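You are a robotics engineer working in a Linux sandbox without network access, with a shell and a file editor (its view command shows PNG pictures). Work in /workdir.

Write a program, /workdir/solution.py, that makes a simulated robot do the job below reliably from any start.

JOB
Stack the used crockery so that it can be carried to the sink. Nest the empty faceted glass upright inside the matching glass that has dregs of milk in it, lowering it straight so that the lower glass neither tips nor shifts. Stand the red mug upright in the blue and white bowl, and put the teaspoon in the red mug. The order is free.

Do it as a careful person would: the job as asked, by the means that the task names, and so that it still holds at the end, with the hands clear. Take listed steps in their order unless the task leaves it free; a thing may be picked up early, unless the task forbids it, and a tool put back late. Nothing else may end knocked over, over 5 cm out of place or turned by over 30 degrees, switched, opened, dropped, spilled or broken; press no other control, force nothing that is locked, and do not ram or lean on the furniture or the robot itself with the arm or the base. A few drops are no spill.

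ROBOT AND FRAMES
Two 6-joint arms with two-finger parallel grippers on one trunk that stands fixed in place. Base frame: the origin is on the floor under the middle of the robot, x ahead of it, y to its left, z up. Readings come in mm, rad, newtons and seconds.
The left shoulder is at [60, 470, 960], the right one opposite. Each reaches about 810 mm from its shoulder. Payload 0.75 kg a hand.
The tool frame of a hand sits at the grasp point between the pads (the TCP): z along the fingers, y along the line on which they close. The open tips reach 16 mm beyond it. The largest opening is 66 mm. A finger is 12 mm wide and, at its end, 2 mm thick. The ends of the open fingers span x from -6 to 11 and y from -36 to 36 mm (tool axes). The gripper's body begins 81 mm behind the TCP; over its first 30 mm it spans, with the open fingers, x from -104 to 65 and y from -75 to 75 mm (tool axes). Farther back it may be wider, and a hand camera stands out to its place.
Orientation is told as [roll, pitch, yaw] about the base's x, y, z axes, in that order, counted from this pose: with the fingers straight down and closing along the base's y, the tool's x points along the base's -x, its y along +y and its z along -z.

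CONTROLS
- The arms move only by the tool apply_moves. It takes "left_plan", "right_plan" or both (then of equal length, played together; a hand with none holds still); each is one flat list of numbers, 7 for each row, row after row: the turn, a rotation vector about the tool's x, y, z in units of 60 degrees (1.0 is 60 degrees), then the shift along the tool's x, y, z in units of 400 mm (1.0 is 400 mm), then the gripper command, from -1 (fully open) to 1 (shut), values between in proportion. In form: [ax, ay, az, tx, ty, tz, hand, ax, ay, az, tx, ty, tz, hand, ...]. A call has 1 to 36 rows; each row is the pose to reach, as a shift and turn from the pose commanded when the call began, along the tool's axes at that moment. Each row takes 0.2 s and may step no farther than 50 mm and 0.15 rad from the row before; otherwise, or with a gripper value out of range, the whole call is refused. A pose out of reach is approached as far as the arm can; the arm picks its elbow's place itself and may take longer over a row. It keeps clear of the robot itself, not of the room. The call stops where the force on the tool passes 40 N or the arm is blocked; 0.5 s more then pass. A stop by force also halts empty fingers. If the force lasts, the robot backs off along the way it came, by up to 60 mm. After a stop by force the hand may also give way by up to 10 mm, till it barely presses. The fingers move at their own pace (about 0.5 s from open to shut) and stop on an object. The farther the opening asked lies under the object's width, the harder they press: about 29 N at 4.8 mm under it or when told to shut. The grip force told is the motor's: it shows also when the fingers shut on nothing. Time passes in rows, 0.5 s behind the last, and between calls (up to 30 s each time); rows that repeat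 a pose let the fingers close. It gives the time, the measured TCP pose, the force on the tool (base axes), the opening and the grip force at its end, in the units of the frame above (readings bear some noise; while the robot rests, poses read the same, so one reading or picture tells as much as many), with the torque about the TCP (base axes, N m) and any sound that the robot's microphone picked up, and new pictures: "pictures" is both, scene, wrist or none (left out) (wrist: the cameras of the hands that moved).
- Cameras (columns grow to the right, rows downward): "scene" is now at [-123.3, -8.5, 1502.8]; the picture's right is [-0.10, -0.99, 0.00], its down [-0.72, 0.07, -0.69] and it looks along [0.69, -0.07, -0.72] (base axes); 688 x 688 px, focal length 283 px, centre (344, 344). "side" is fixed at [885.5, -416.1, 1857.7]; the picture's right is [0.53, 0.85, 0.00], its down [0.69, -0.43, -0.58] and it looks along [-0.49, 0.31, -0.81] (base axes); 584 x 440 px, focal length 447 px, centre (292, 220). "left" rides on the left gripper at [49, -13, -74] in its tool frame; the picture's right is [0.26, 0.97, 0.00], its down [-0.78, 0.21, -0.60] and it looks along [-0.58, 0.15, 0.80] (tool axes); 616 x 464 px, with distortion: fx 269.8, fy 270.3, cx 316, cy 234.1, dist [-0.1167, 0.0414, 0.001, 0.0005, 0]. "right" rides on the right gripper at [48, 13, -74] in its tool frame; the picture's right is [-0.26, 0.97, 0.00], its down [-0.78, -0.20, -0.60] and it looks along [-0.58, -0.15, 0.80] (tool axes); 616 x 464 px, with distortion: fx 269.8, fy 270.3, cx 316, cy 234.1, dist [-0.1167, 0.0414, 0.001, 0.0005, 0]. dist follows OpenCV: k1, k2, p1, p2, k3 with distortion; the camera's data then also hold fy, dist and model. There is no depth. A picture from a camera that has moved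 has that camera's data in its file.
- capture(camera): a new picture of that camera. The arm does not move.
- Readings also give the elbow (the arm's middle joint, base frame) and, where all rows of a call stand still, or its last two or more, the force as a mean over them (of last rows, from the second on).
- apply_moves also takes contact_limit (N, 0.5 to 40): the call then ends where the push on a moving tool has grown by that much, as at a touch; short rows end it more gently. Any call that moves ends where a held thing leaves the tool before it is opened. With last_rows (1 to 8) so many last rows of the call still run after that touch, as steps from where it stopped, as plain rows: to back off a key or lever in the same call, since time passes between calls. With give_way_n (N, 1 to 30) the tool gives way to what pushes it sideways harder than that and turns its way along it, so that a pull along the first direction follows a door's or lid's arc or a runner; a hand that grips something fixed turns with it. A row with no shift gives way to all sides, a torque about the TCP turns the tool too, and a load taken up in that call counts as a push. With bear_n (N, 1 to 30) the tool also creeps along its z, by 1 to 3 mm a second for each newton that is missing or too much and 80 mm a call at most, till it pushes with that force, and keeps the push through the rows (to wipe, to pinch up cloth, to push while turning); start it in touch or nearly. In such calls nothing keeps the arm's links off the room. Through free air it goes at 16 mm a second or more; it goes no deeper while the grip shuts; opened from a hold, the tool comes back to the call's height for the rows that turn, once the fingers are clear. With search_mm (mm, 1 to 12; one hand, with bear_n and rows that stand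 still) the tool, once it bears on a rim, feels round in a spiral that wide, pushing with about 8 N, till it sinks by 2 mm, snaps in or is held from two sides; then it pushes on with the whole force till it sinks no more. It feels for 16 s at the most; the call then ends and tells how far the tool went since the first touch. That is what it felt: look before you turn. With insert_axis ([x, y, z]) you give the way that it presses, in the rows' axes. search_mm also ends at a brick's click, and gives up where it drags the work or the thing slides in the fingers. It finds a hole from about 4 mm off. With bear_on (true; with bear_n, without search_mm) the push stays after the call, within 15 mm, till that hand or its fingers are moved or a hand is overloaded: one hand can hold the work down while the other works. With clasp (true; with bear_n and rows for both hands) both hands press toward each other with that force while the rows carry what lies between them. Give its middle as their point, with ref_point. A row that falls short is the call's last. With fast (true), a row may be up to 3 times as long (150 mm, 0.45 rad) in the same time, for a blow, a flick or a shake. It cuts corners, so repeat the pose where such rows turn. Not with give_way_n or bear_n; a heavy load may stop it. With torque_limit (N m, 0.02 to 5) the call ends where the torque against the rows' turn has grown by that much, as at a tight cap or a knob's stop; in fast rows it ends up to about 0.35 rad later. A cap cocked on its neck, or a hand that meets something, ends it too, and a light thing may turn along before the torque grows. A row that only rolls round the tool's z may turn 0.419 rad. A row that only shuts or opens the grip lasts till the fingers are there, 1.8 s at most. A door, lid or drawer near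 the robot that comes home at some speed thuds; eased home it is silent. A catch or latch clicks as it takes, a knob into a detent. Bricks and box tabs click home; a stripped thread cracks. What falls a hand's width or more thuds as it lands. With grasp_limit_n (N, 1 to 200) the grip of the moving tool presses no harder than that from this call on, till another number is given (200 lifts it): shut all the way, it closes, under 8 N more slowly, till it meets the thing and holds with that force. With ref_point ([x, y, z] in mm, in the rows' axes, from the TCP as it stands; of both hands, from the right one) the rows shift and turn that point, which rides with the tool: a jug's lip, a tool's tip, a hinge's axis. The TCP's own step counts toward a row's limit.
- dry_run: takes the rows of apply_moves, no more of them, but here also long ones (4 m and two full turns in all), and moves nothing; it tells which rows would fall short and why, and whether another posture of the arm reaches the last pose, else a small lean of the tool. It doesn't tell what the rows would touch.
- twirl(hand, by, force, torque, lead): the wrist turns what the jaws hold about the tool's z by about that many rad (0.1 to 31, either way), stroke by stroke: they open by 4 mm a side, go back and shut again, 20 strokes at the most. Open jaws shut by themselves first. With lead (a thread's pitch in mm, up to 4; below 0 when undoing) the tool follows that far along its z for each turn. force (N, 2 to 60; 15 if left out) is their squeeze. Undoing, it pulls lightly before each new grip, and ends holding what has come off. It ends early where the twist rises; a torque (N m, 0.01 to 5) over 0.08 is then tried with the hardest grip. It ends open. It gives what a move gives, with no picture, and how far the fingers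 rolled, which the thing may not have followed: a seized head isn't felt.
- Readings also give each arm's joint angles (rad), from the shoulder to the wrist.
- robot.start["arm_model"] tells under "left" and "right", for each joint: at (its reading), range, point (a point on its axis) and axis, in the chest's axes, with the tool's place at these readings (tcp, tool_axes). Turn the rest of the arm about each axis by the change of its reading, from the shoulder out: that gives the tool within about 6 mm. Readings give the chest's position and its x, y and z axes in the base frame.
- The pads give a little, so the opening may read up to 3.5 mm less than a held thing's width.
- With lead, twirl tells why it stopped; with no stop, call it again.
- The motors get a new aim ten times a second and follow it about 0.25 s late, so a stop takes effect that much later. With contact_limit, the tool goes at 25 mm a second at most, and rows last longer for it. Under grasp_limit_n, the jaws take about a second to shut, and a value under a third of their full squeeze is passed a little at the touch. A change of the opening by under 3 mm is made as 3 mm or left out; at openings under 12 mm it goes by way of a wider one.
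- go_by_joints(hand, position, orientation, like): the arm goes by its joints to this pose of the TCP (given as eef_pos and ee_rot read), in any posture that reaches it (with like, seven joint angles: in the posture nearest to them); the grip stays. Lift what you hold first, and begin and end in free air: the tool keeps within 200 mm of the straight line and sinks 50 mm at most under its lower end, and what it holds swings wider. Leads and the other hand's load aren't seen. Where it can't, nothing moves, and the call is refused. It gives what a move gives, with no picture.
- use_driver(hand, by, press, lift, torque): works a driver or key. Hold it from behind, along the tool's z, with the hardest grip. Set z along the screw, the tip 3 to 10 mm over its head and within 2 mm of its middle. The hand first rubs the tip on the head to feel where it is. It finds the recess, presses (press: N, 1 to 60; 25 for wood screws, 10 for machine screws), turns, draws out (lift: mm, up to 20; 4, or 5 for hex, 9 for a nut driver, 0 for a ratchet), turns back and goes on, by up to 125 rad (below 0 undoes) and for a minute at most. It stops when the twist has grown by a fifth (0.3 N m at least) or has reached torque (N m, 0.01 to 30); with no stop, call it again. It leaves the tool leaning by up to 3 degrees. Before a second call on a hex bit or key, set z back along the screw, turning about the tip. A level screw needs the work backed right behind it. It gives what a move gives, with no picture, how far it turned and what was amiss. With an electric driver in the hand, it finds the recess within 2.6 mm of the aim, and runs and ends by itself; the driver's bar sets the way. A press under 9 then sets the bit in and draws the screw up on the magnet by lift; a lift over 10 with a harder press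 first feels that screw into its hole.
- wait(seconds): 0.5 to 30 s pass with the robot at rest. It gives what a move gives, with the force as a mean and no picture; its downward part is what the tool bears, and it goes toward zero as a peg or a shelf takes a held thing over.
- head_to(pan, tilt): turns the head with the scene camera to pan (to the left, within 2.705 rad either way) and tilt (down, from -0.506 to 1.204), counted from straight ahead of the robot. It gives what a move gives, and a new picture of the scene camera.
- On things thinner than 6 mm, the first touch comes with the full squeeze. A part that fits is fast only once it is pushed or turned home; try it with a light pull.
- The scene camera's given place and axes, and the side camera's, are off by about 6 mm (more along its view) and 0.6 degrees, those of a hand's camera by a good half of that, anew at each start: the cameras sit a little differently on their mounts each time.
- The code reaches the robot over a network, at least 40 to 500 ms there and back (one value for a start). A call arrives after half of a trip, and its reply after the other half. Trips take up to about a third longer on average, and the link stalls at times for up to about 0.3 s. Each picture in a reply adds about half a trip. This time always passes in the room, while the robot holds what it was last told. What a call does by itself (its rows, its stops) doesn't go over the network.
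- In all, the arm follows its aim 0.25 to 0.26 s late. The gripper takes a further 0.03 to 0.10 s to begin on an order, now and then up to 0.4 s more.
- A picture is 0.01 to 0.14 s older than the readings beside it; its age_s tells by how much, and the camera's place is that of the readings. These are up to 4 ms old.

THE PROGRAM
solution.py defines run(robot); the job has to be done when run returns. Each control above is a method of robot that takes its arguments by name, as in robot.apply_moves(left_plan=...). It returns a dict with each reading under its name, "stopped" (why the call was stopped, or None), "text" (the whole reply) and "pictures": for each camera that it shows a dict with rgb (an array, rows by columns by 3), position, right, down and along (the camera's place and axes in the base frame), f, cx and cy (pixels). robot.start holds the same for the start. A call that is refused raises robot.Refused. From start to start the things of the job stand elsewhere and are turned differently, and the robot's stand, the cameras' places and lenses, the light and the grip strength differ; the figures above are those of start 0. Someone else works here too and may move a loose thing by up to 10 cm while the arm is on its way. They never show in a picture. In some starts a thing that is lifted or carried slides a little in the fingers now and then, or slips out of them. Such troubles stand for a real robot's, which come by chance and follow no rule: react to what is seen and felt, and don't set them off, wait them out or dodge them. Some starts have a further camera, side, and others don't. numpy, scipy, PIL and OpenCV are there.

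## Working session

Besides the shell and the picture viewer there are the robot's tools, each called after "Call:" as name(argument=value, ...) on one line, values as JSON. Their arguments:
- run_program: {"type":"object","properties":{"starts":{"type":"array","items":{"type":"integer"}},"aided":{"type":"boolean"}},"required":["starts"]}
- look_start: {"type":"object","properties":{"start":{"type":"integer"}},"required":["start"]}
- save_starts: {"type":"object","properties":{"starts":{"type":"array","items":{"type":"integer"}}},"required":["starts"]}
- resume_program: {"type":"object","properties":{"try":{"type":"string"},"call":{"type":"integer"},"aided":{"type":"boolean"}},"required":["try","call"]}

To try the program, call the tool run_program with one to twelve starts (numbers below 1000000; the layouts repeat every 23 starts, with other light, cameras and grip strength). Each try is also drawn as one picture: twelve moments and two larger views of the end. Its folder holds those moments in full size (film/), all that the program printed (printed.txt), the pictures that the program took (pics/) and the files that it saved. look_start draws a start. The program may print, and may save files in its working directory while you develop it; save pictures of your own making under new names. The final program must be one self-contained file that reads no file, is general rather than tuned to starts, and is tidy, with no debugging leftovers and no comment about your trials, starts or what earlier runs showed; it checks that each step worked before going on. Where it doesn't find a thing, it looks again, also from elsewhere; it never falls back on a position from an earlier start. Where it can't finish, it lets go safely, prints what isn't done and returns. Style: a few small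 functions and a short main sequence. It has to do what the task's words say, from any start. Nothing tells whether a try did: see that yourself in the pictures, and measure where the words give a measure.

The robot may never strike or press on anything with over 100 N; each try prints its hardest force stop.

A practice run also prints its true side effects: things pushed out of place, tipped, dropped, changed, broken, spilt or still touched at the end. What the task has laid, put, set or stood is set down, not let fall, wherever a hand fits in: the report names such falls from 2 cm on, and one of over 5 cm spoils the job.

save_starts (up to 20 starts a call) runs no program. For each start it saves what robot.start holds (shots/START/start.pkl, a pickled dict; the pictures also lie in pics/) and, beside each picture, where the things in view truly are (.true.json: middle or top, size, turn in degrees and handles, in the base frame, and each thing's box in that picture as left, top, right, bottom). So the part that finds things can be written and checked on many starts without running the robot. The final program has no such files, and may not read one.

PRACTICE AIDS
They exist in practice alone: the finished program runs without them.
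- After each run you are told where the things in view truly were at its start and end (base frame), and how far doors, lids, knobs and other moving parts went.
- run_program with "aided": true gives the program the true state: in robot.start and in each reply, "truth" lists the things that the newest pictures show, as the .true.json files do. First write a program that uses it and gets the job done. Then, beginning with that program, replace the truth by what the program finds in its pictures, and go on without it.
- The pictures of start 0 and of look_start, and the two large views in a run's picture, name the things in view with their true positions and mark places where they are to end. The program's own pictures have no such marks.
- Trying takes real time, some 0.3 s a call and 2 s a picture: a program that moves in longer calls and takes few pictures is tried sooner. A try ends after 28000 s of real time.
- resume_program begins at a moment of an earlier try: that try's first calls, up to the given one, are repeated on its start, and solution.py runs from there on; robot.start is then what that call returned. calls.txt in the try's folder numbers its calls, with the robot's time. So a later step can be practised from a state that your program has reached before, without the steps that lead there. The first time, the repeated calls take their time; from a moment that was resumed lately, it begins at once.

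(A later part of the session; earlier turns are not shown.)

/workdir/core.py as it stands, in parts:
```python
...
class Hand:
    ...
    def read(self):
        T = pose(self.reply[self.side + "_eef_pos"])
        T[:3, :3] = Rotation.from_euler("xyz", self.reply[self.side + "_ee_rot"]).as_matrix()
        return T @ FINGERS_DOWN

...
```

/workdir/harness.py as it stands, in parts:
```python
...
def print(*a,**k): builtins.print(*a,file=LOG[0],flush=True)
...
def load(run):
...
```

Call:
run_program(starts=[212,213,214,215,216,217,218,219,220,221,222,223])

```text
start 212: the program ran to its end; ended at 343 s after 184 calls; force stops 0; side effects: none; picture: runs/039_start212/film.png
truly, at the start (base frame, mm): faceted glass middle [475.0, -188.0, 965.0], turned 166.0 degrees; faceted glass middle [446.0, -304.0, 965.0], turned 71.0 degrees; mug middle [538.0, 89.0, 967.0], turned -84.0 degrees; cereal bowl middle [467.0, 345.0, 954.0], turned 121.0 degrees; teaspoon middle [409.0, 88.0, 927.0], turned -105.0 degrees; black probe middle [645.0, 478.0, 926.0], turned -90.0 degrees; red probe middle [670.0, 478.0, 926.0], turned -90.0 degrees
truly, at the end (base frame, mm): faceted glass middle [445.0, -303.0, 992.0], turned 151.0 degrees; faceted glass middle [445.0, -304.0, 965.0], turned 74.0 degrees; mug middle [470.0, 332.0, 979.0], turned -80.0 degrees; cereal bowl middle [467.0, 345.0, 954.0], turned 121.0 degrees; teaspoon middle [486.0, 351.0, 1000.0], turned -175.0 degrees; black probe middle [645.0, 478.0, 926.0], turned -90.0 degrees
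truly, parts that move: tool drawer slides from 0 (shut) to 420 (open) mm: 0 at the start, 0 to 0 on the way, 0 at the end
Trouble: the red mug is no longer where it was.

start 213: the program ran to its end; ended at 1791 s after 537 calls; force stops 0; side effects: bistro glass broken; bistro glass was dropped, not set down; picture: runs/039_start213/film.png
truly, at the start (base frame, mm): faceted glass middle [423.0, -198.0, 965.0], turned -37.0 degrees; faceted glass middle [426.0, -442.0, 965.0], turned -19.0 degrees; mug middle [470.0, 80.0, 967.0], turned -60.0 degrees; cereal bowl middle [412.0, 274.0, 954.0], turned -21.0 degrees; teaspoon middle [380.0, 80.0, 927.0], turned -90.0 degrees; black probe middle [595.0, 428.0, 926.0], turned -90.0 degrees; red probe middle [620.0, 428.0, 926.0], turned -90.0 degrees; hob screw middle [640.0, -510.0, 928.0], turned -90.0 degrees; black test lead middle [634.0, 585.0, 923.0]; hob screw middle [636.0, -600.0, 923.0], turned -87.0 degrees; red test lead middle [658.0, 545.0, 923.0]; blanking cap middle [670.0, -380.0, 944.0], turned -90.0 degrees; hob screw middle [662.0, -568.0, 923.0], turned 47.0 degrees; plug fuse middle [669.0, 405.0, 923.0], turned -82.0 degrees; gas union middle [670.0, -380.0, 935.0], turned -90.0 degrees; cross-head screwdriver middle [600.0, -170.0, 934.0], turned 86.0 degrees
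truly, at the end (base frame, mm): faceted glass middle [8093.0, -50297.0, -59956.0], turned -72.0 degrees; faceted glass middle [426.0, -442.0, 965.0], turned -19.0 degrees; mug middle [415.0, 262.0, 980.0], turned -79.0 degrees; cereal bowl middle [412.0, 274.0, 954.0], turned -21.0 degrees; teaspoon middle [426.0, 294.0, 1002.0], turned -134.0 degrees; black probe middle [595.0, 428.0, 926.0], turned -90.0 degrees; red probe middle [620.0, 428.0, 926.0], turned -90.0 degrees; hob screw middle [640.0, -510.0, 928.0], turned -90.0 degrees; black test lead middle [634.0, 585.0, 923.0]; hob screw middle [636.0, -600.0, 923.0], turned -87.0 degrees; red test lead middle [658.0, 545.0, 923.0]
truly, parts that move: multimeter dial turns from -90 (shut) to 90 (open) degrees: 0 at the start, 0 to 0 on the way, 0 at the end; tool drawer slides from 0 (shut) to 420 (open) mm: 0 at the start, 0 to 0 on the way, 0 at the end
Trouble: the empty glass is not between the fingers.
Trouble: the empty glass is nowhere to be seen.
Trouble: the empty glass is nowhere to be seen.
Trouble: the empty glass is nowhere to be seen.
Trouble: the empty glass is nowhere to be seen.
Trouble: the empty glass is nowhere to be seen.
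Trouble: the empty glass is nowhere to be seen.
Not done: the empty glass is not in the glass with milk.

start 214: the program ran to its end; ended at 3722 s after 960 calls; force stops 0; side effects: mug tipped; mug was dropped, not set down; mug was let fall 6 cm into its place; picture: runs/039_start214/film.png
truly, at the start (base frame, mm): faceted glass middle [548.0, -246.0, 965.0], turned -18.0 degrees; faceted glass middle [448.0, -396.0, 965.0], turned -158.0 degrees; mug middle [567.0, 11.0, 967.0], turned 72.0 degrees; cereal bowl middle [475.0, 251.0, 954.0], turned -109.0 degrees; teaspoon middle [440.0, -92.0, 927.0], turned -110.0 degrees; black probe middle [645.0, 377.0, 926.0], turned -90.0 degrees; red probe middle [670.0, 377.0, 926.0], turned -90.0 degrees
truly, at the end (base frame, mm): faceted glass middle [449.0, -394.0, 998.0], turned -24.0 degrees; faceted glass middle [449.0, -394.0, 965.0], turned -160.0 degrees; mug middle [483.0, 259.0, 981.0], turned 86.0 degrees; cereal bowl middle [485.0, 246.0, 954.0], turned -112.0 degrees; teaspoon middle [440.0, -92.0, 927.0], turned -110.0 degrees; black probe middle [645.0, 377.0, 926.0], turned -90.0 degrees
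truly, parts that move: multimeter dial turns from -90 (shut) to 90 (open) degrees: 0 at the start, 0 to 0 on the way, 0 at the end; tool drawer slides from 0 (shut) to 420 (open) mm: 0 at the start, 0 to 0 on the way, 0 at the end
Trouble: the red mug is not between the fingers.
Trouble: the red mug is not between the fingers.
Trouble: the red mug lay with its mouth out of reach.
Trouble: the red mug lay with its mouth out of reach.
Trouble: the red mug lay with its mouth out of reach.
Trouble: the red mug lay with its mouth out of reach.
Not done: the red mug is not in the bowl.
Trouble: the red mug lay with its mouth out of reach.
Trouble: the red mug lay with its mouth out of reach.
Trouble: the red mug lay with its mouth out of reach.
Trouble: the red mug lay with its mouth out of reach.
Trouble: the red mug lay with its mouth out of reach.
Trouble: the red mug lay with its mouth out of reach.
Trouble: the red mug lay with its mouth out of reach.
Not done: the teaspoon is not in the red mug.

start 215: the program ran to its end; ended at 317 s after 178 calls; force stops 0; side effects: none; picture: runs/039_start215/film.png
truly, at the start (base frame, mm): faceted glass middle [453.0, -233.0, 965.0], turned -76.0 degrees; faceted glass middle [468.0, -487.0, 965.0], turned -104.0 degrees; mug middle [410.0, -49.0, 967.0], turned -92.0 degrees; cereal bowl middle [406.0, 284.0, 954.0], turned 156.0 degrees; teaspoon middle [290.0, 63.0, 927.0], turned -82.0 degrees; black probe middle [545.0, 377.0, 926.0], turned -90.0 degrees; red probe middle [570.0, 377.0, 926.0], turned -90.0 degrees; black test lead middle [584.0, 535.0, 923.0]; red test lead middle [608.0, 495.0, 923.0]; plug fuse middle [619.0, 355.0, 923.0], turned -82.0 degrees; cross-head screwdriver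 middle [550.0, -220.0, 934.0], turned 86.0 degrees; plug fuse middle [664.0, 380.0, 923.0], turned -82.0 degrees; spanner middle [575.0, 10.0, 924.0], turned -107.0 degrees
truly, at the end (base frame, mm): faceted glass middle [468.0, -487.0, 998.0], turned -138.0 degrees; faceted glass middle [468.0, -487.0, 965.0], turned -104.0 degrees; mug middle [410.0, 268.0, 980.0], turned -98.0 degrees; cereal bowl middle [412.0, 281.0, 954.0], turned 150.0 degrees; teaspoon middle [428.0, 288.0, 1003.0], turned 179.0 degrees; black probe middle [545.0, 377.0, 926.0], turned -90.0 degrees; red probe middle [570.0, 377.0, 926.0], turned -90.0 degrees; black test lead middle [584.0, 535.0, 923.0]; blanking cap middle [620.0, -430.0, 944.0], turned -90.0 degrees; cross-head screwdriver middle [550.0, -220.0, 934.0], turned 86.0 degrees; red test lead middle [608.0, 495.0, 923.0]; gas union middle [620.0, -430.0, 935.0], turned -90.0 degrees; hob screw middle [586.0, -650.0, 923.0], turned -87.0 degrees; hob screw middle [612.0, -618.0, 923.0], turned 47.0 degrees; plug fuse middle [619.0, 355.0, 923.0], turned -82.0 degrees
truly, parts that move: tool drawer slides from 0 (shut) to 420 (open) mm: 0 at the start, 0 to 0 on the way, 0 at the end

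start 216: the program ran to its end; ended at 315 s after 172 calls; force stops 0; side effects: none; picture: runs/039_start216/film.png
truly, at the start (base frame, mm): faceted glass middle [372.0, -105.0, 965.0], turned 6.0 degrees; faceted glass middle [521.0, -297.0, 965.0], turned -107.0 degrees; mug middle [490.0, 38.0, 967.0], turned 33.0 degrees; cereal bowl middle [398.0, 284.0, 954.0], turned 83.0 degrees; teaspoon middle [368.0, 77.0, 927.0], turned -91.0 degrees; black probe middle [595.0, 478.0, 926.0], turned -90.0 degrees; red probe middle [620.0, 478.0, 926.0], turned -90.0 degrees; hob screw middle [640.0, -460.0, 928.0], turned -90.0 degrees; hob screw middle [636.0, -550.0, 923.0], turned -87.0 degrees; hob screw middle [662.0, -518.0, 923.0], turned 47.0 degrees; plug fuse middle [669.0, 455.0, 923.0], turned -82.0 degrees; black test lead middle [634.0, 635.0, 923.0]; red test lead middle [658.0, 595.0, 923.0]; blanking cap middle [670.0, -330.0, 944.0], turned -90.0 degrees
truly, at the end (base frame, mm): faceted glass middle [521.0, -297.0, 998.0], turned -39.0 degrees; faceted glass middle [521.0, -297.0, 965.0], turned -107.0 degrees; mug middle [410.0, 288.0, 981.0], turned 18.0 degrees; cereal bowl middle [398.0, 284.0, 954.0], turned 83.0 degrees; teaspoon middle [406.0, 297.0, 1003.0], turned -134.0 degrees; black probe middle [595.0, 478.0, 926.0], turned -90.0 degrees; red probe middle [620.0, 478.0, 926.0], turned -90.0 degrees; hob screw middle [640.0, -460.0, 928.0], turned -90.0 degrees; hob screw middle [636.0, -550.0, 923.0], turned -87.0 degrees
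truly, parts that move: tool drawer slides from 0 (shut) to 420 (open) mm: 0 at the start, 0 to 0 on the way, 0 at the end

start 217: the program ran to its end; ended at 419 s after 192 calls; force stops 0; side effects: none; picture: runs/039_start217/film.png
truly, at the start (base frame, mm): faceted glass middle [432.0, -76.0, 965.0], turned 92.0 degrees; faceted glass middle [426.0, -353.0, 965.0], turned 7.0 degrees; mug middle [443.0, 41.0, 967.0], turned 176.0 degrees; cereal bowl middle [353.0, 344.0, 954.0], turned 173.0 degrees; teaspoon middle [310.0, 108.0, 927.0], turned 74.0 degrees; black probe middle [545.0, 478.0, 926.0], turned -90.0 degrees; red probe middle [570.0, 478.0, 926.0], turned -90.0 degrees; hob screw middle [590.0, -460.0, 928.0], turned -90.0 degrees; hob screw middle [586.0, -550.0, 923.0], turned -87.0 degrees; hob screw middle [612.0, -518.0, 923.0], turned 47.0 degrees; plug fuse middle [619.0, 455.0, 923.0], turned -82.0 degrees; black test lead middle [584.0, 635.0, 923.0]; red test lead middle [608.0, 595.0, 923.0]; blanking cap middle [620.0, -330.0, 944.0], turned -90.0 degrees; gas union middle [620.0, -330.0, 935.0], turned -90.0 degrees; spanner middle [595.0, 265.0, 923.0], turned -42.0 degrees
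truly, at the end (base frame, mm): faceted glass middle [426.0, -353.0, 995.0], turned 61.0 degrees; faceted glass middle [426.0, -353.0, 965.0], turned 7.0 degrees; mug middle [350.0, 334.0, 981.0], turned -124.0 degrees; cereal bowl middle [356.0, 345.0, 954.0], turned 171.0 degrees; teaspoon middle [363.0, 330.0, 1004.0], turned 105.0 degrees; black probe middle [545.0, 478.0, 926.0], turned -90.0 degrees; red probe middle [570.0, 478.0, 926.0], turned -90.0 degrees; hob screw middle [590.0, -460.0, 928.0], turned -90.0 degrees; hob screw middle [586.0, -550.0, 923.0], turned -87.0 degrees; plug fuse middle [619.0, 455.0, 923.0], turned -82.0 degrees; hob screw middle [612.0, -518.0, 923.0], turned 47.0 degrees; black test lead middle [584.0, 635.0, 923.0]; red test lead middle [608.0, 595.0, 923.0]; blanking cap middle [620.0, -330.0, 944.0], turned -90.0 degrees; gas union middle [620.0, -330.0, 935.0], turned -90.0 degrees; spanner middle [595.0, 265.0, 923.0], turned -42.0 degrees
truly, parts that move: tool drawer slides from 0 (shut) to 420 (open) mm: 0 at the start, 0 to 0 on the way, 0 at the end; crockery door turns from 0 (shut) to 100 (open) degrees: 0 at the start, 0 to 0 on the way, 0 at the end
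Trouble: the empty glass is no longer where it was.

start 218: the program ran to its end; ended at 341 s after 184 calls; force stops 0; side effects: none; picture: runs/039_start218/film.png
truly, at the start (base frame, mm): faceted glass middle [357.0, -87.0, 965.0], turned 14.0 degrees; faceted glass middle [403.0, -429.0, 965.0], turned 76.0 degrees; mug middle [483.0, 105.0, 967.0], turned -2.0 degrees; cereal bowl middle [409.0, 363.0, 954.0], turned -127.0 degrees; teaspoon middle [375.0, 5.0, 927.0], turned 4.0 degrees; black probe middle [595.0, 428.0, 926.0], turned -90.0 degrees; red probe middle [620.0, 428.0, 926.0], turned -90.0 degrees; hob screw middle [640.0, -510.0, 928.0], turned -90.0 degrees; black test lead middle [634.0, 585.0, 923.0]; hob screw middle [636.0, -600.0, 923.0], turned -87.0 degrees; red test lead middle [658.0, 545.0, 923.0]; blanking cap middle [670.0, -380.0, 944.0], turned -90.0 degrees; hob screw middle [662.0, -568.0, 923.0], turned 47.0 degrees; gas union middle [670.0, -380.0, 935.0], turned -90.0 degrees; plug fuse middle [669.0, 405.0, 923.0], turned -82.0 degrees; cross-head screwdriver middle [600.0, -170.0, 934.0], turned 86.0 degrees
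truly, at the end (base frame, mm): faceted glass middle [403.0, -428.0, 996.0], turned -48.0 degrees; faceted glass middle [403.0, -428.0, 965.0], turned 76.0 degrees; mug middle [418.0, 372.0, 981.0], turned 47.0 degrees; cereal bowl middle [410.0, 363.0, 954.0], turned -127.0 degrees; teaspoon middle [418.0, 344.0, 1004.0], turned 134.0 degrees; black probe middle [595.0, 428.0, 926.0], turned -90.0 degrees; red probe middle [620.0, 428.0, 926.0], turned -90.0 degrees; black test lead middle [634.0, 585.0, 923.0]; hob screw middle [640.0, -510.0, 928.0], turned -90.0 degrees; red test lead middle [658.0, 545.0, 923.0]
truly, parts that move: multimeter dial turns from -90 (shut) to 90 (open) degrees: 0 at the start, 0 to 0 on the way, 0 at the end; tool drawer slides from 0 (shut) to 420 (open) mm: 0 at the start, 0 to 0 on the way, 0 at the end; crockery door turns from 0 (shut) to 100 (open) degrees: 0 at the start, 0 to 0 on the way, 0 at the end
Trouble: the red mug is no longer where it was.

start 219: the program ran to its end; ended at 407 s after 198 calls; force stops 0; side effects: none; picture: runs/039_start219/film.png
truly, at the start (base frame, mm): faceted glass middle [362.0, -86.0, 965.0], turned -98.0 degrees; faceted glass middle [560.0, -287.0, 965.0], turned 111.0 degrees; mug middle [519.0, 68.0, 967.0], turned -87.0 degrees; cereal bowl middle [443.0, 338.0, 954.0], turned 159.0 degrees; teaspoon middle [375.0, 121.0, 927.0], turned -87.0 degrees; black probe middle [595.0, 528.0, 926.0], turned -90.0 degrees; red probe middle [620.0, 528.0, 926.0], turned -90.0 degrees; hob screw middle [636.0, -500.0, 923.0], turned -87.0 degrees; hob screw middle [640.0, -410.0, 928.0], turned -90.0 degrees; hob screw middle [662.0, -468.0, 923.0],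 turned 47.0 degrees; plug fuse middle [669.0, 505.0, 923.0], turned -82.0 degrees; insulating tape middle [650.0, -630.0, 929.0], turned -90.0 degrees; spanner middle [645.0, 315.0, 923.0], turned -42.0 degrees
truly, at the end (base frame, mm): faceted glass middle [559.0, -287.0, 999.0], turned -158.0 degrees; faceted glass middle [560.0, -287.0, 965.0], turned 110.0 degrees; mug middle [441.0, 325.0, 980.0], turned -103.0 degrees; cereal bowl middle [443.0, 338.0, 954.0], turned 158.0 degrees; teaspoon middle [466.0, 343.0, 1003.0], turned 178.0 degrees; black probe middle [595.0, 528.0, 926.0], turned -90.0 degrees; red probe middle [620.0, 528.0, 926.0], turned -90.0 degrees; hob screw middle [636.0, -500.0, 923.0], turned -87.0 degrees; hob screw middle [640.0, -410.0, 928.0], turned -90.0 degrees; hob screw middle [662.0, -468.0, 923.0], turned 47.0 degrees
truly, parts that move: tool drawer slides from 0 (shut) to 420 (open) mm: 0 at the start, 0 to 0 on the way, 0 at the end
Trouble: the empty glass is no longer where it was.

start 220: the program ran to its end; ended at 380 s after 175 calls; force stops 0; side effects: none; picture: runs/039_start220/film.png
truly, at the start (base frame, mm): faceted glass middle [465.0, -242.0, 965.0], turned 117.0 degrees; faceted glass middle [507.0, -401.0, 965.0], turned 5.0 degrees; mug middle [515.0, 120.0, 967.0], turned -90.0 degrees; cereal bowl middle [466.0, 351.0, 954.0], turned -45.0 degrees; teaspoon middle [370.0, 76.0, 927.0], turned 105.0 degrees; black probe middle [595.0, 478.0, 926.0], turned -90.0 degrees; red probe middle [620.0, 478.0, 926.0], turned -90.0 degrees; hob screw middle [640.0, -460.0, 928.0], turned -90.0 degrees; hob screw middle [636.0, -550.0, 923.0], turned -87.0 degrees; hob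 screw middle [662.0, -518.0, 923.0], turned 47.0 degrees; plug fuse middle [669.0, 455.0, 923.0], turned -82.0 degrees; black test lead middle [634.0, 635.0, 923.0]; red test lead middle [658.0, 595.0, 923.0]; blanking cap middle [670.0, -330.0, 944.0], turned -90.0 degrees
truly, at the end (base frame, mm): faceted glass middle [507.0, -401.0, 998.0], turned 91.0 degrees; faceted glass middle [507.0, -401.0, 965.0], turned 5.0 degrees; mug middle [469.0, 338.0, 980.0], turned -84.0 degrees; cereal bowl middle [467.0, 351.0, 954.0], turned -45.0 degrees; teaspoon middle [472.0, 336.0, 1003.0], turned 105.0 degrees; black probe middle [595.0, 478.0, 926.0], turned -90.0 degrees; red probe middle [620.0, 478.0, 926.0], turned -90.0 degrees; hob screw middle [640.0, -460.0, 928.0], turned -90.0 degrees; hob screw middle [636.0, -550.0, 923.0], turned -87.0 degrees; hob screw middle [662.0, -518.0, 923.0], turned 47.0 degrees
truly, parts that move: tool drawer slides from 0 (shut) to 420 (open) mm: 0 at the start, 0 to 0 on the way, 0 at the end; crockery door turns from 0 (shut) to 100 (open) degrees: 0 at the start, 0 to 0 on the way, 0 at the end; multimeter dial turns from -90 (shut) to 90 (open) degrees: 0 at the start, 0 to 0 on the way, 0 at the end

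start 221: the program ran to its end; ended at 321 s after 179 calls; force stops 0; side effects: none; picture: runs/039_start221/film.png
truly, at the start (base frame, mm): faceted glass middle [381.0, -24.0, 965.0], turned -173.0 degrees; faceted glass middle [500.0, -267.0, 965.0], turned -77.0 degrees; mug middle [476.0, 131.0, 967.0], turned 76.0 degrees; cereal bowl middle [457.0, 322.0, 954.0], turned 4.0 degrees; teaspoon middle [353.0, 130.0, 927.0], turned 110.0 degrees; black probe middle [595.0, 478.0, 926.0], turned -90.0 degrees; red probe middle [620.0, 478.0, 926.0], turned -90.0 degrees; hob screw middle [640.0, -460.0, 928.0], turned -90.0 degrees; hob screw middle [636.0, -550.0, 923.0], turned -87.0 degrees; hob screw middle [662.0, -518.0, 923.0], turned 47.0 degrees; plug fuse middle [669.0, 455.0, 923.0], turned -82.0 degrees; black test lead middle [634.0, 635.0, 923.0]; red test lead middle [658.0, 595.0, 923.0]; blanking cap middle [670.0, -330.0, 944.0], turned -90.0 degrees
truly, at the end (base frame, mm): faceted glass middle [500.0, -267.0, 993.0], turned 129.0 degrees; faceted glass middle [500.0, -267.0, 965.0], turned -77.0 degrees; mug middle [460.0, 333.0, 981.0], turned 76.0 degrees; cereal bowl middle [457.0, 322.0, 954.0], turned 4.0 degrees; teaspoon middle [466.0, 299.0, 1004.0], turned 118.0 degrees; black probe middle [595.0, 478.0, 926.0], turned -90.0 degrees; red probe middle [620.0, 478.0, 926.0], turned -90.0 degrees; hob screw middle [640.0, -460.0, 928.0], turned -90.0 degrees; hob screw middle [636.0, -550.0, 923.0], turned -87.0 degrees
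truly, parts that move: tool drawer slides from 0 (shut) to 420 (open) mm: 0 at the start, 0 to 0 on the way, 0 at the end; crockery door turns from 0 (shut) to 100 (open) degrees: 0 at the start, 0 to 0 on the way, 0 at the end

start 222: the program ran to its end; ended at 549 s after 279 calls; force stops 0; side effects: none; picture: runs/039_start222/film.png
truly, at the start (base frame, mm): faceted glass middle [516.0, -256.0, 965.0], turned 123.0 degrees; faceted glass middle [606.0, -401.0, 965.0], turned 119.0 degrees; mug middle [556.0, 6.0, 967.0], turned 103.0 degrees; cereal bowl middle [455.0, 296.0, 954.0], turned -22.0 degrees; teaspoon middle [438.0, 85.0, 927.0], turned 98.0 degrees; black probe middle [645.0, 377.0, 926.0], turned -90.0 degrees
truly, at the end (base frame, mm): faceted glass middle [603.0, -401.0, 999.0], turned 157.0 degrees; faceted glass middle [604.0, -401.0, 965.0], turned 119.0 degrees; mug middle [449.0, 306.0, 980.0], turned 123.0 degrees; cereal bowl middle [456.0, 294.0, 954.0], turned -19.0 degrees; teaspoon middle [480.0, 291.0, 1001.0], turned 178.0 degrees; black probe middle [645.0, 377.0, 926.0], turned -90.0 degrees
truly, parts that move: multimeter dial turns from -90 (shut) to 90 (open) degrees: 0 at the start, 0 to 0 on the way, 0 at the end; tool drawer slides from 0 (shut) to 420 (open) mm: 0 at the start, 0 to 0 on the way, 0 at the end

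start 223: the program ran to its end; ended at 510 s after 254 calls; force stops 0; side effects: none; picture: runs/039_start223/film.png
truly, at the start (base frame, mm): faceted glass middle [480.0, -164.0, 965.0], turned 57.0 degrees; faceted glass middle [588.0, -373.0, 965.0], turned -5.0 degrees; mug middle [488.0, 113.0, 967.0], turned 4.0 degrees; cereal bowl middle [455.0, 281.0, 954.0], turned -153.0 degrees; teaspoon middle [359.0, 71.0, 927.0], turned 121.0 degrees; black probe middle [595.0, 428.0, 926.0], turned -90.0 degrees; red probe middle [620.0, 428.0, 926.0], turned -90.0 degrees; hob screw middle [640.0, -510.0, 928.0], turned -90.0 degrees; black test lead middle [634.0, 585.0, 923.0]; hob screw middle [636.0, -600.0, 923.0], turned -87.0 degrees; red test lead middle [658.0, 545.0, 923.0]; blanking cap middle [670.0, -380.0, 944.0], turned -90.0 degrees; hob screw middle [662.0, -568.0, 923.0], turned 47.0 degrees; plug fuse middle [669.0, 405.0, 923.0], turned -82.0 degrees; gas union middle [670.0, -380.0, 935.0], turned -90.0 degrees; cross-head screwdriver middle [600.0, -170.0, 934.0], turned 86.0 degrees
truly, at the end (base frame, mm): faceted glass middle [588.0, -373.0, 995.0], turned 101.0 degrees; faceted glass middle [588.0, -373.0, 965.0], turned -5.0 degrees; mug middle [467.0, 279.0, 981.0], turned -3.0 degrees; cereal bowl middle [455.0, 281.0, 954.0], turned -153.0 degrees; teaspoon middle [458.0, 261.0, 1004.0], turned 120.0 degrees; black probe middle [595.0, 428.0, 926.0], turned -90.0 degrees; red probe middle [620.0, 428.0, 926.0], turned -90.0 degrees; hob screw middle [640.0, -510.0, 928.0], turned -90.0 degrees; black test lead middle [634.0, 585.0, 923.0]
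truly, parts that move: tool drawer slides from 0 (shut) to 420 (open) mm: 0 at the start, 0 to 0 on the way, 0 at the end; crockery door turns from 0 (shut) to 100 (open) degrees: 0 at the start, 0 to 0 on the way, 0 at the end
Trouble: the teaspoon is not between the fingers.
```

```bash
cd /workdir; ls runs/039_start213 runs/039_start213/film; ls runs/039_start213/pics | head -30; sed -n 25,60p runs/039_start213/calls.txt
```

```text
runs/039_start213:
calls.txt
film
film.png
pics
printed.txt
solution.py

runs/039_start213/film:
00_0s.png
01_48s.png
02_91s.png
03_160s.png
04_273s.png
05_424s.png
06_666s.png
07_829s.png
08_992s.png
09_1217s.png
10_1506s.png
11_1791s.png
000_left.json
000_left.png
000_right.json
000_right.png
000_scene.json
000_scene.png
000_side.json
000_side.png
001_scene.json
001_scene.png
002_scene.json
002_scene.png
005_left.json
005_left.png
007_left.json
007_left.png
010_left.json
010_left.png
012_right.json
012_right.png
015_right.json
015_right.png
017_right.json
017_right.png
021_right.json
021_right.png
024_right.json
024_right.png
027_right.json
027_right.png
25 56.7 s capture
26 59.5 s apply_moves
27 59.7 s capture
28 62.0 s apply_moves
29 63.5 s apply_moves
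30 64.8 s apply_moves
31 66.1 s apply_moves
32 67.8 s apply_moves
33 69.1 s apply_moves
34 70.4 s apply_moves
35 71.7 s apply_moves
36 73.0 s apply_moves
37 74.3 s apply_moves
38 75.6 s apply_moves
39 76.9 s apply_moves
40 78.4 s apply_moves
41 80.7 s apply_moves
42 80.9 s capture
43 85.9 s apply_moves
44 87.4 s apply_moves
45 89.7 s apply_moves
46 91.0 s apply_moves
47 93.3 s apply_moves
48 98.8 s apply_moves
49 99.0 s capture
50 104.2 s apply_moves
51 104.5 s capture
52 109.4 s apply_moves
53 109.6 s capture
54 114.3 s apply_moves
55 114.5 s capture
56 120.0 s apply_moves
57 120.2 s capture
58 125.6 s apply_moves
59 129.7 s apply_moves
60 129.9 s capture
```

View /workdir/runs/039_start213/film.png

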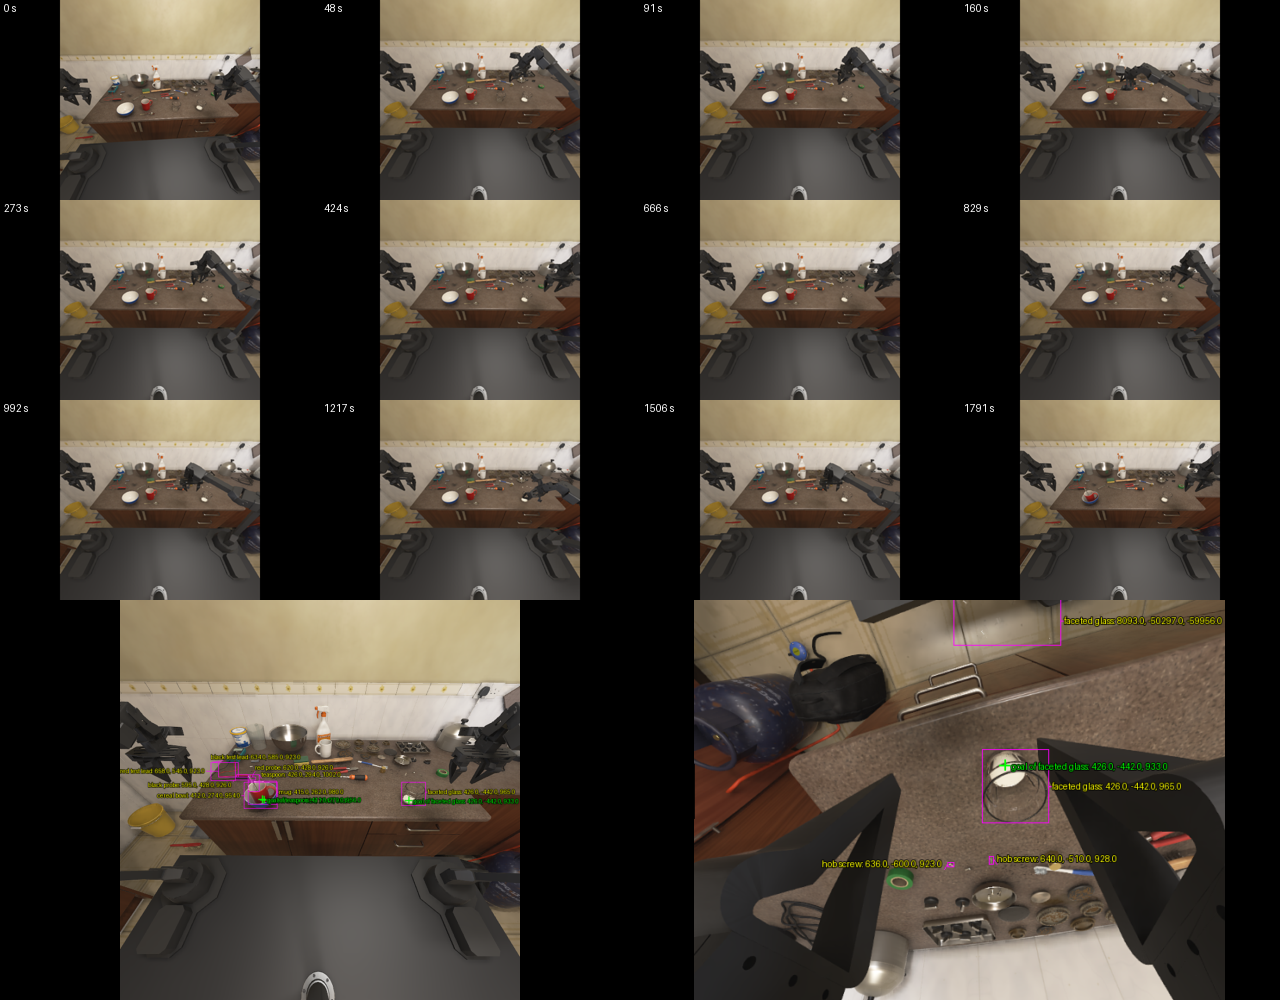

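View /workdir/runs/039_start214/film.png

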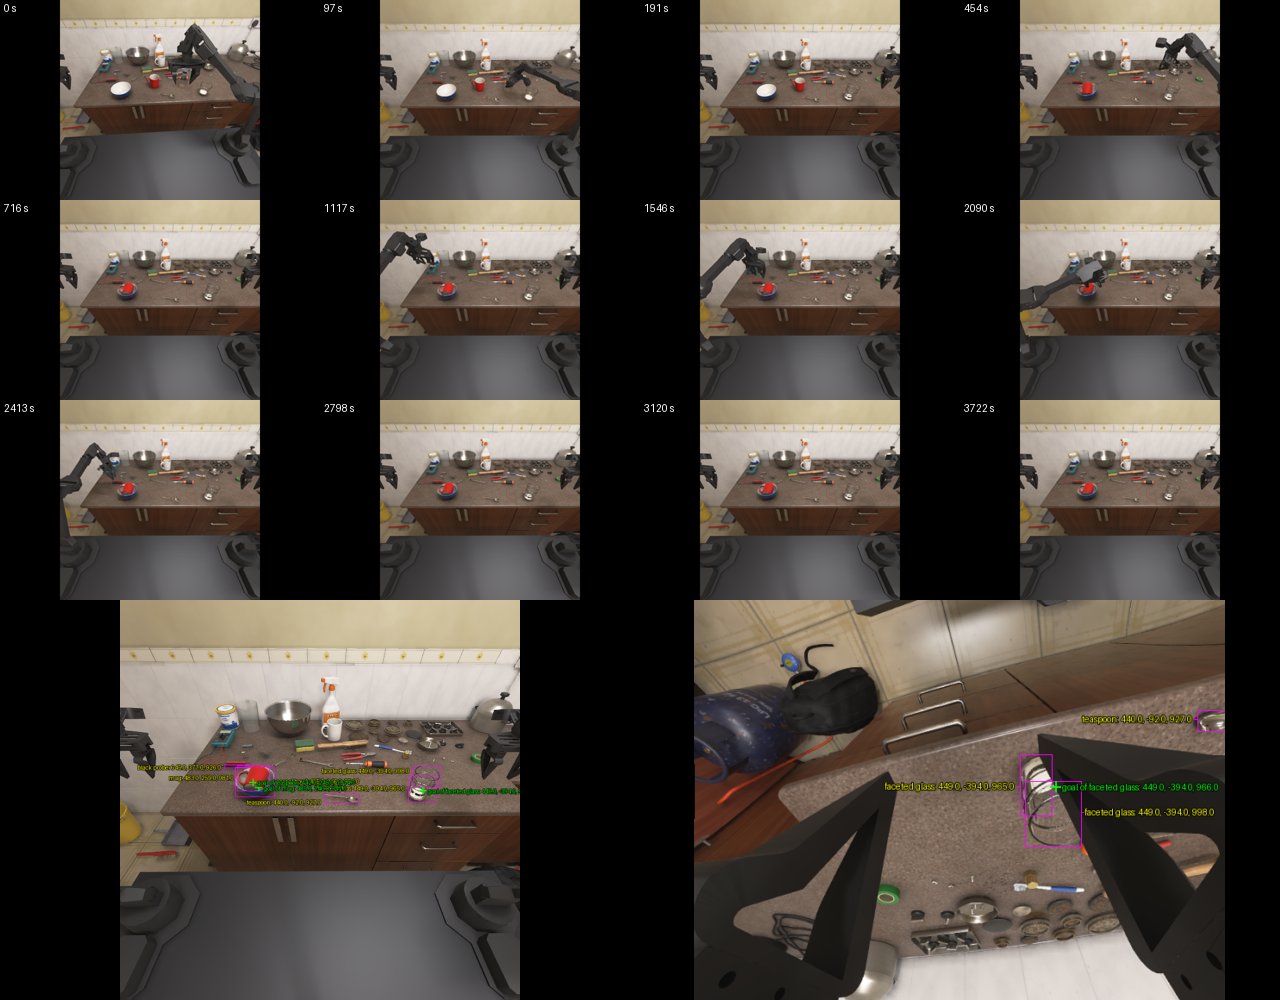

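```bash
cd /workdir && cat mont.py | head -20; ls runs/039_start214/pics | grep png | sed -n 20,60p | tr '\n' ' '; sed -n 84,150p runs/039_start214/calls.txt | awk '{printf "%s:%s:%s  ",$1,$2,substr($4,1,3)}'; cat dev_resume.py dev_replay.py dev_short.py
```

```text
import pickle,sys,cv2,numpy as np
cam=sys.argv[1]; ss=[int(a) for a in sys.argv[3:]]
ims=[]
for s in ss:
    d=pickle.load(open(f'shots/{s}/start.pkl','rb'))
    im=d['pictures'][cam]['rgb'][:,:,::-1].copy()
    cv2.putText(im,str(s),(10,30),0,1,(0,255,255),2)
    ims.append(im)
n=3
while len(ims)%n: ims.append(ims[0]*0)
cv2.imwrite(sys.argv[2],np.vstack([np.hstack(ims[i:i+n]) for i in range(0,len(ims),n)]))
061_right.png 091_right.png 095_left.png 097_left.png 1001_left.png 1004_left.png 1007_left.png 100_left.png 1010_left.png 1012_left.png 1015_left.png 1018_left.png 1020_left.png 1022_left.png 102_left.png 105_scene.png 107_left.png 110_left.png 112_left.png 115_left.png 132_left.png 134_left.png 136_left.png 152_left.png 155_left.png 157_left.png 159_left.png 162_left.png 164_left.png 177_left.png 185_left.png 187_left.png 189_left.png 192_left.png 194_left.png 196_left.png 210_left.png 218_left.png 220_left.png 222_left.png 225_scene.png 84:204.8:cap  85:212.9:app  86:213.5:cap  87:216.5:app  88:216.9:cap  89:219.7:app  90:221.4:app  91:222.9:app  92:225.1:app  93:226.6:app  94:228.3:app  95:229.8:app  96:231.3:app  97:232.9:app  98:234.4:app  99:235.9:app  100:237.1:app  101:238.8:app  102:241.3:app  103:241.8:cap  104:249.7:app  105:250.1:cap  106:253.3:app  107:253.8:cap  108:257.3:app  109:258.9:app  110:260.8:app  111:262.4:app  112:263.9:app  113:265.4:app  114:267.0:app  115:268.1:app  116:270.3:app  117:272.8:app  118:275.2:app  119:277.0:app  120:284.9:app  121:285.3:cap  122:290.1:app  123:290.5:cap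  124:295.6:app  125:296.0:cap  126:301.1:app  127:301.5:cap  128:307.0:app  129:307.4:cap  130:310.6:app  131:311.1:cap  132:313.9:app  133:315.8:app  134:317.7:app  135:319.3:app  136:320.8:app  137:322.4:app  138:323.9:app  139:325.4:app  140:327.0:app  141:328.7:app  142:331.2:app  143:331.6:cap  144:334.9:app  145:336.6:app  146:339.2:app  147:340.7:app  148:342.5:app  149:348.4:app  150:348.8:cap  import sys; sys.path.insert(0,'/workdir')
import harness, core
from core import *
def job(robot):
    start = dict(robot.wait(seconds=0.5))
    start['pictures'] = {s: robot.capture(camera=s)['pictures'][s] for s in ('left', 'right')}
    robot.start = start
    side = min(("left", "right"), key=lambda s: start[s + "_eef_pos"][2])
    name = 'red mug' if side == 'left' else 'empty glass'
    bearings = Kitchen.get_bearings
    def get_bearings(k):
        for h in k.hands: h.slide(raised(h.tool, 40))
        r = bearings(k)
        t = next(t for t in k.things if t.name == name)
        t.pose = pose((*start[side + '_eef_pos'][:2], COUNTER + t.height)); harness.print('LOST', name, t.pose[:3, 3])
        return r
    Kitchen.get_bearings = get_bearings
    P = core.persist
    class Stop(BaseException): pass
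    def persist(n, step, *a):
        if not P(min(n, 4), step, *a): raise Stop
        return True
    core.persist = persist
    try: core.run(robot)
    except Stop: core.print('gave up')
run = harness.wrap(job)
import sys; sys.path.insert(0,'/workdir')
import pickle, json, numpy as np
from core import *
def run(robot):
    cfg = json.load(open('/workdir/replay.json'))
    M = pickle.load(open(f'/workdir/runs/{cfg["run"]}/log.pkl', 'rb'))['moves']
    n, _, k, _ = next(m for m in M if m[0] == cfg['call'])
    key = next(iter(k)); side = key[:-5]; P = np.float64(k[key]).reshape(-1, 7)
    T = [pose(p[3:6] * 400, p[:3] * 60 * DEG) for p in P]
    at, done = np.eye(4), 0
    for upto in cfg['cuts']:
        rows = [inv(at) @ T[min(i, len(T) - 1)] for i in range(done, upto)]
        r = robot.apply_moves(**{key: np.ravel([np.r_[turn_of(x) / (60 * DEG), x[:3, 3] / 400, 1] for x in rows]).tolist()}, pictures='wrist')
        at, done = at @ rows[-1], upto
        m = [t for t in r.get('truth', []) if t['name'] == 'mug' and t['centre'][0] < 700]
        print(upto, r['time'], 'gap', r[side + '_finger_gap'], [(np.subtract(t['centre'], r[side + '_eef_pos']).round().tolist(), t['tilt']) for t in m], r['stopped'])
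        if r['stopped']: break
import sys; sys.path.insert(0,'/workdir')
import harness, core
class Stop(BaseException): pass
def stop(*a): raise Stop
def short(robot):
    core.locate_toppled = stop
    try: core.run(robot)
    except Stop: print('stopped at toppled search')
run = harness.wrap(short)
```

```bash
cd /workdir && ls runs/039_start213/pics | grep png | sort -n | sed -n 12,26p | tr '\n' ' '; cat > t82.py <<'E'
import sys,glob,cv2,json,numpy as np
ims=[]
for a in sys.argv[1:]:
    run,ks=a.split(':')
    for k in ks.split(','):
        f=glob.glob(f'runs/{run}/pics/{int(k):03d}_*.png')[0]
        im=cv2.resize(cv2.imread(f),(462,348));cv2.putText(im,k,(8,24),0,.8,(0,255,255),2);ims.append(im)
        j=json.load(open(f[:-3]+'json'));print(k,np.round(j['position']),np.round(j['along'],2))
while len(ims)%3: ims.append(ims[0]*0)
cv2.imwrite('v/a.png',np.vstack([np.hstack(ims[i:i+3]) for i in range(0,len(ims),3)]))
E
python t82.py 039_start214:164,177,185,194,196,210,218,220,222; ls runs/039_start214/film
```

```text
017_right.png 021_right.png 024_right.png 027_right.png 029_right.png 032_right.png 035_right.png 054_right.png 064_right.png 067_right.png 069_right.png 072_scene.png 074_left.png 078_right.png 081_right.png 164 [ 552.  375. 1148.] [-0.23  0.15 -0.96]
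177 [ 552.  374. 1107.] [-0.25  0.15 -0.96]
185 [ 357.  293. 1244.] [ 0.77 -0.23 -0.59]
194 [ 505.  323. 1184.] [-0.08  0.42 -0.91]
196 [ 504.  322. 1142.] [-0.08  0.42 -0.9 ]
210 [ 505.  324. 1101.] [-0.09  0.43 -0.9 ]
218 [ 363.  293. 1244.] [ 0.76 -0.24 -0.6 ]
220 [ 423.  218. 1193.] [ 0.47  0.4  -0.78]
222 [ 344.  304. 1257.] [ 0.81 -0.26 -0.53]
00_0s.png
01_97s.png
02_191s.png
03_454s.png
04_716s.png
05_1117s.png
06_1546s.png
07_2090s.png
08_2413s.png
09_2798s.png
10_3120s.png
11_3722s.png
```

View /workdir/v/a.png

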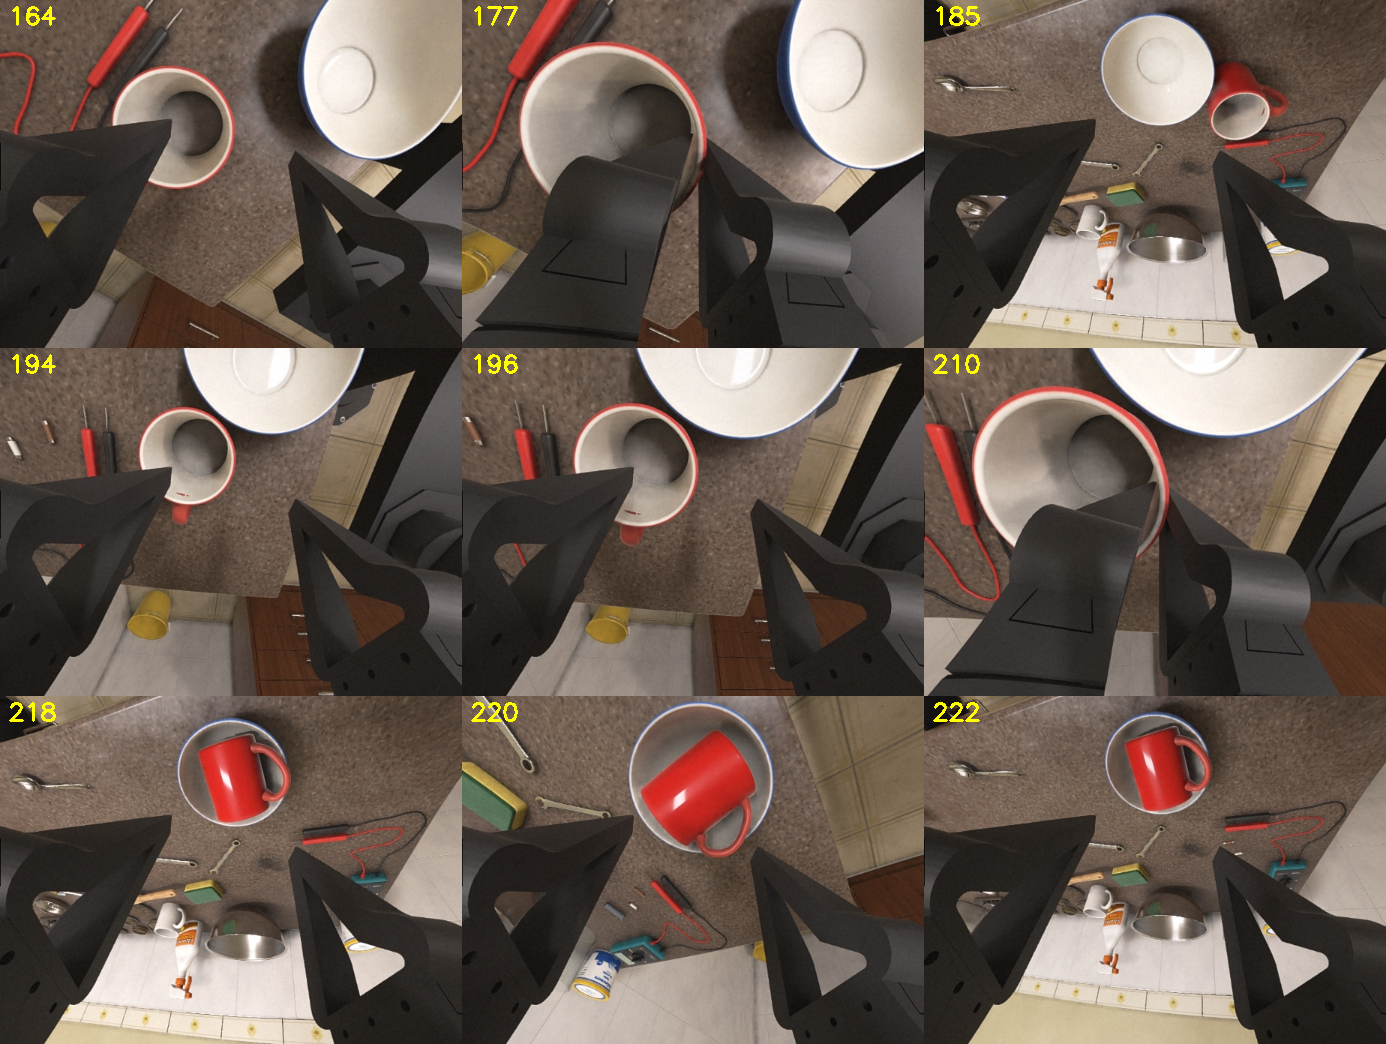

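```bash
cd /workdir && cat > t83.py <<'E'
import glob,os,collections
from harness import *
from core import *
import builtins
N=0
for d in sorted(glob.glob('runs/*')):
    n=os.path.basename(d)
    if int(n[:3]) not in (15,16,17,18,22,23) or not os.path.exists(d+'/log.txt'): continue
    N+=1
    L=open(d+'/log.txt').read().split('\n')
    ev=[]
    for i,l in enumerate(L):
        if 'not between the fingers' in l:
            th=l.split('the ')[1].split(' is')[0]
            nxt=[x for x in L[i+1:] if (x.startswith('  located '+th) or 'nowhere' in x or ('IS_IN' in x and th+' True' in x))][:1]
            ev.append(th.split()[-1]+':'+('?' if not nxt else 'unseen' if 'nowhere' in nxt[0] else 'in' if 'IS_IN' in nxt[0] else 'ok tilt'+nxt[0].split()[-1]))
    if ev: builtins.print(n,ev,[l for l in L if l.startswith('Not done')])
builtins.print(N)
E
python t83.py; cp dev_resume.py solution.py
```

```text
016_start1 ['glass:unseen', 'teaspoon:ok tilt5', 'teaspoon:unseen'] ['Not done: the empty glass is not in the glass with milk.', 'Not done: the teaspoon is not in the red mug.']
016_start15 ['glass:ok tilt0'] ['Not done: the empty glass is not in the glass with milk.']
016_start65 ['mug:ok tilt0'] []
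016_start69 ['teaspoon:unseen'] ['Not done: the teaspoon is not in the red mug.']
017_start69 ['mug:ok tilt0'] []
017_start81 ['teaspoon:ok tilt13'] []
017_start83 ['mug:ok tilt0'] []
017_start87 ['teaspoon:ok tilt5'] []
018_start91 ['teaspoon:ok tilt18'] ['Not done: the red mug is not in the bowl.']
018_start92 ['mug:ok tilt0', 'mug:ok tilt19', 'mug:unseen'] ['Not done: the red mug is not in the bowl.', 'Not done: the teaspoon is not in the red mug.']
018_start93 ['mug:ok tilt0'] []
018_start95 ['mug:ok tilt0'] []
018_start96 ['mug:ok tilt0', 'mug:unseen'] ['Not done: the red mug is not in the bowl.', 'Not done: the teaspoon is not in the red mug.']
022_start1 ['teaspoon:ok tilt0'] []
022_start100 ['mug:unseen'] ['Not done: the red mug is not in the bowl.', 'Not done: the teaspoon is not in the red mug.']
022_start102 ['mug:ok tilt5'] []
022_start15 ['teaspoon:ok tilt13'] []
022_start7 ['mug:ok tilt0', 'teaspoon:ok tilt18', 'teaspoon:ok tilt13'] []
023_start107 ['teaspoon:ok tilt13'] []
023_start114 ['glass:ok tilt0'] []
60
```

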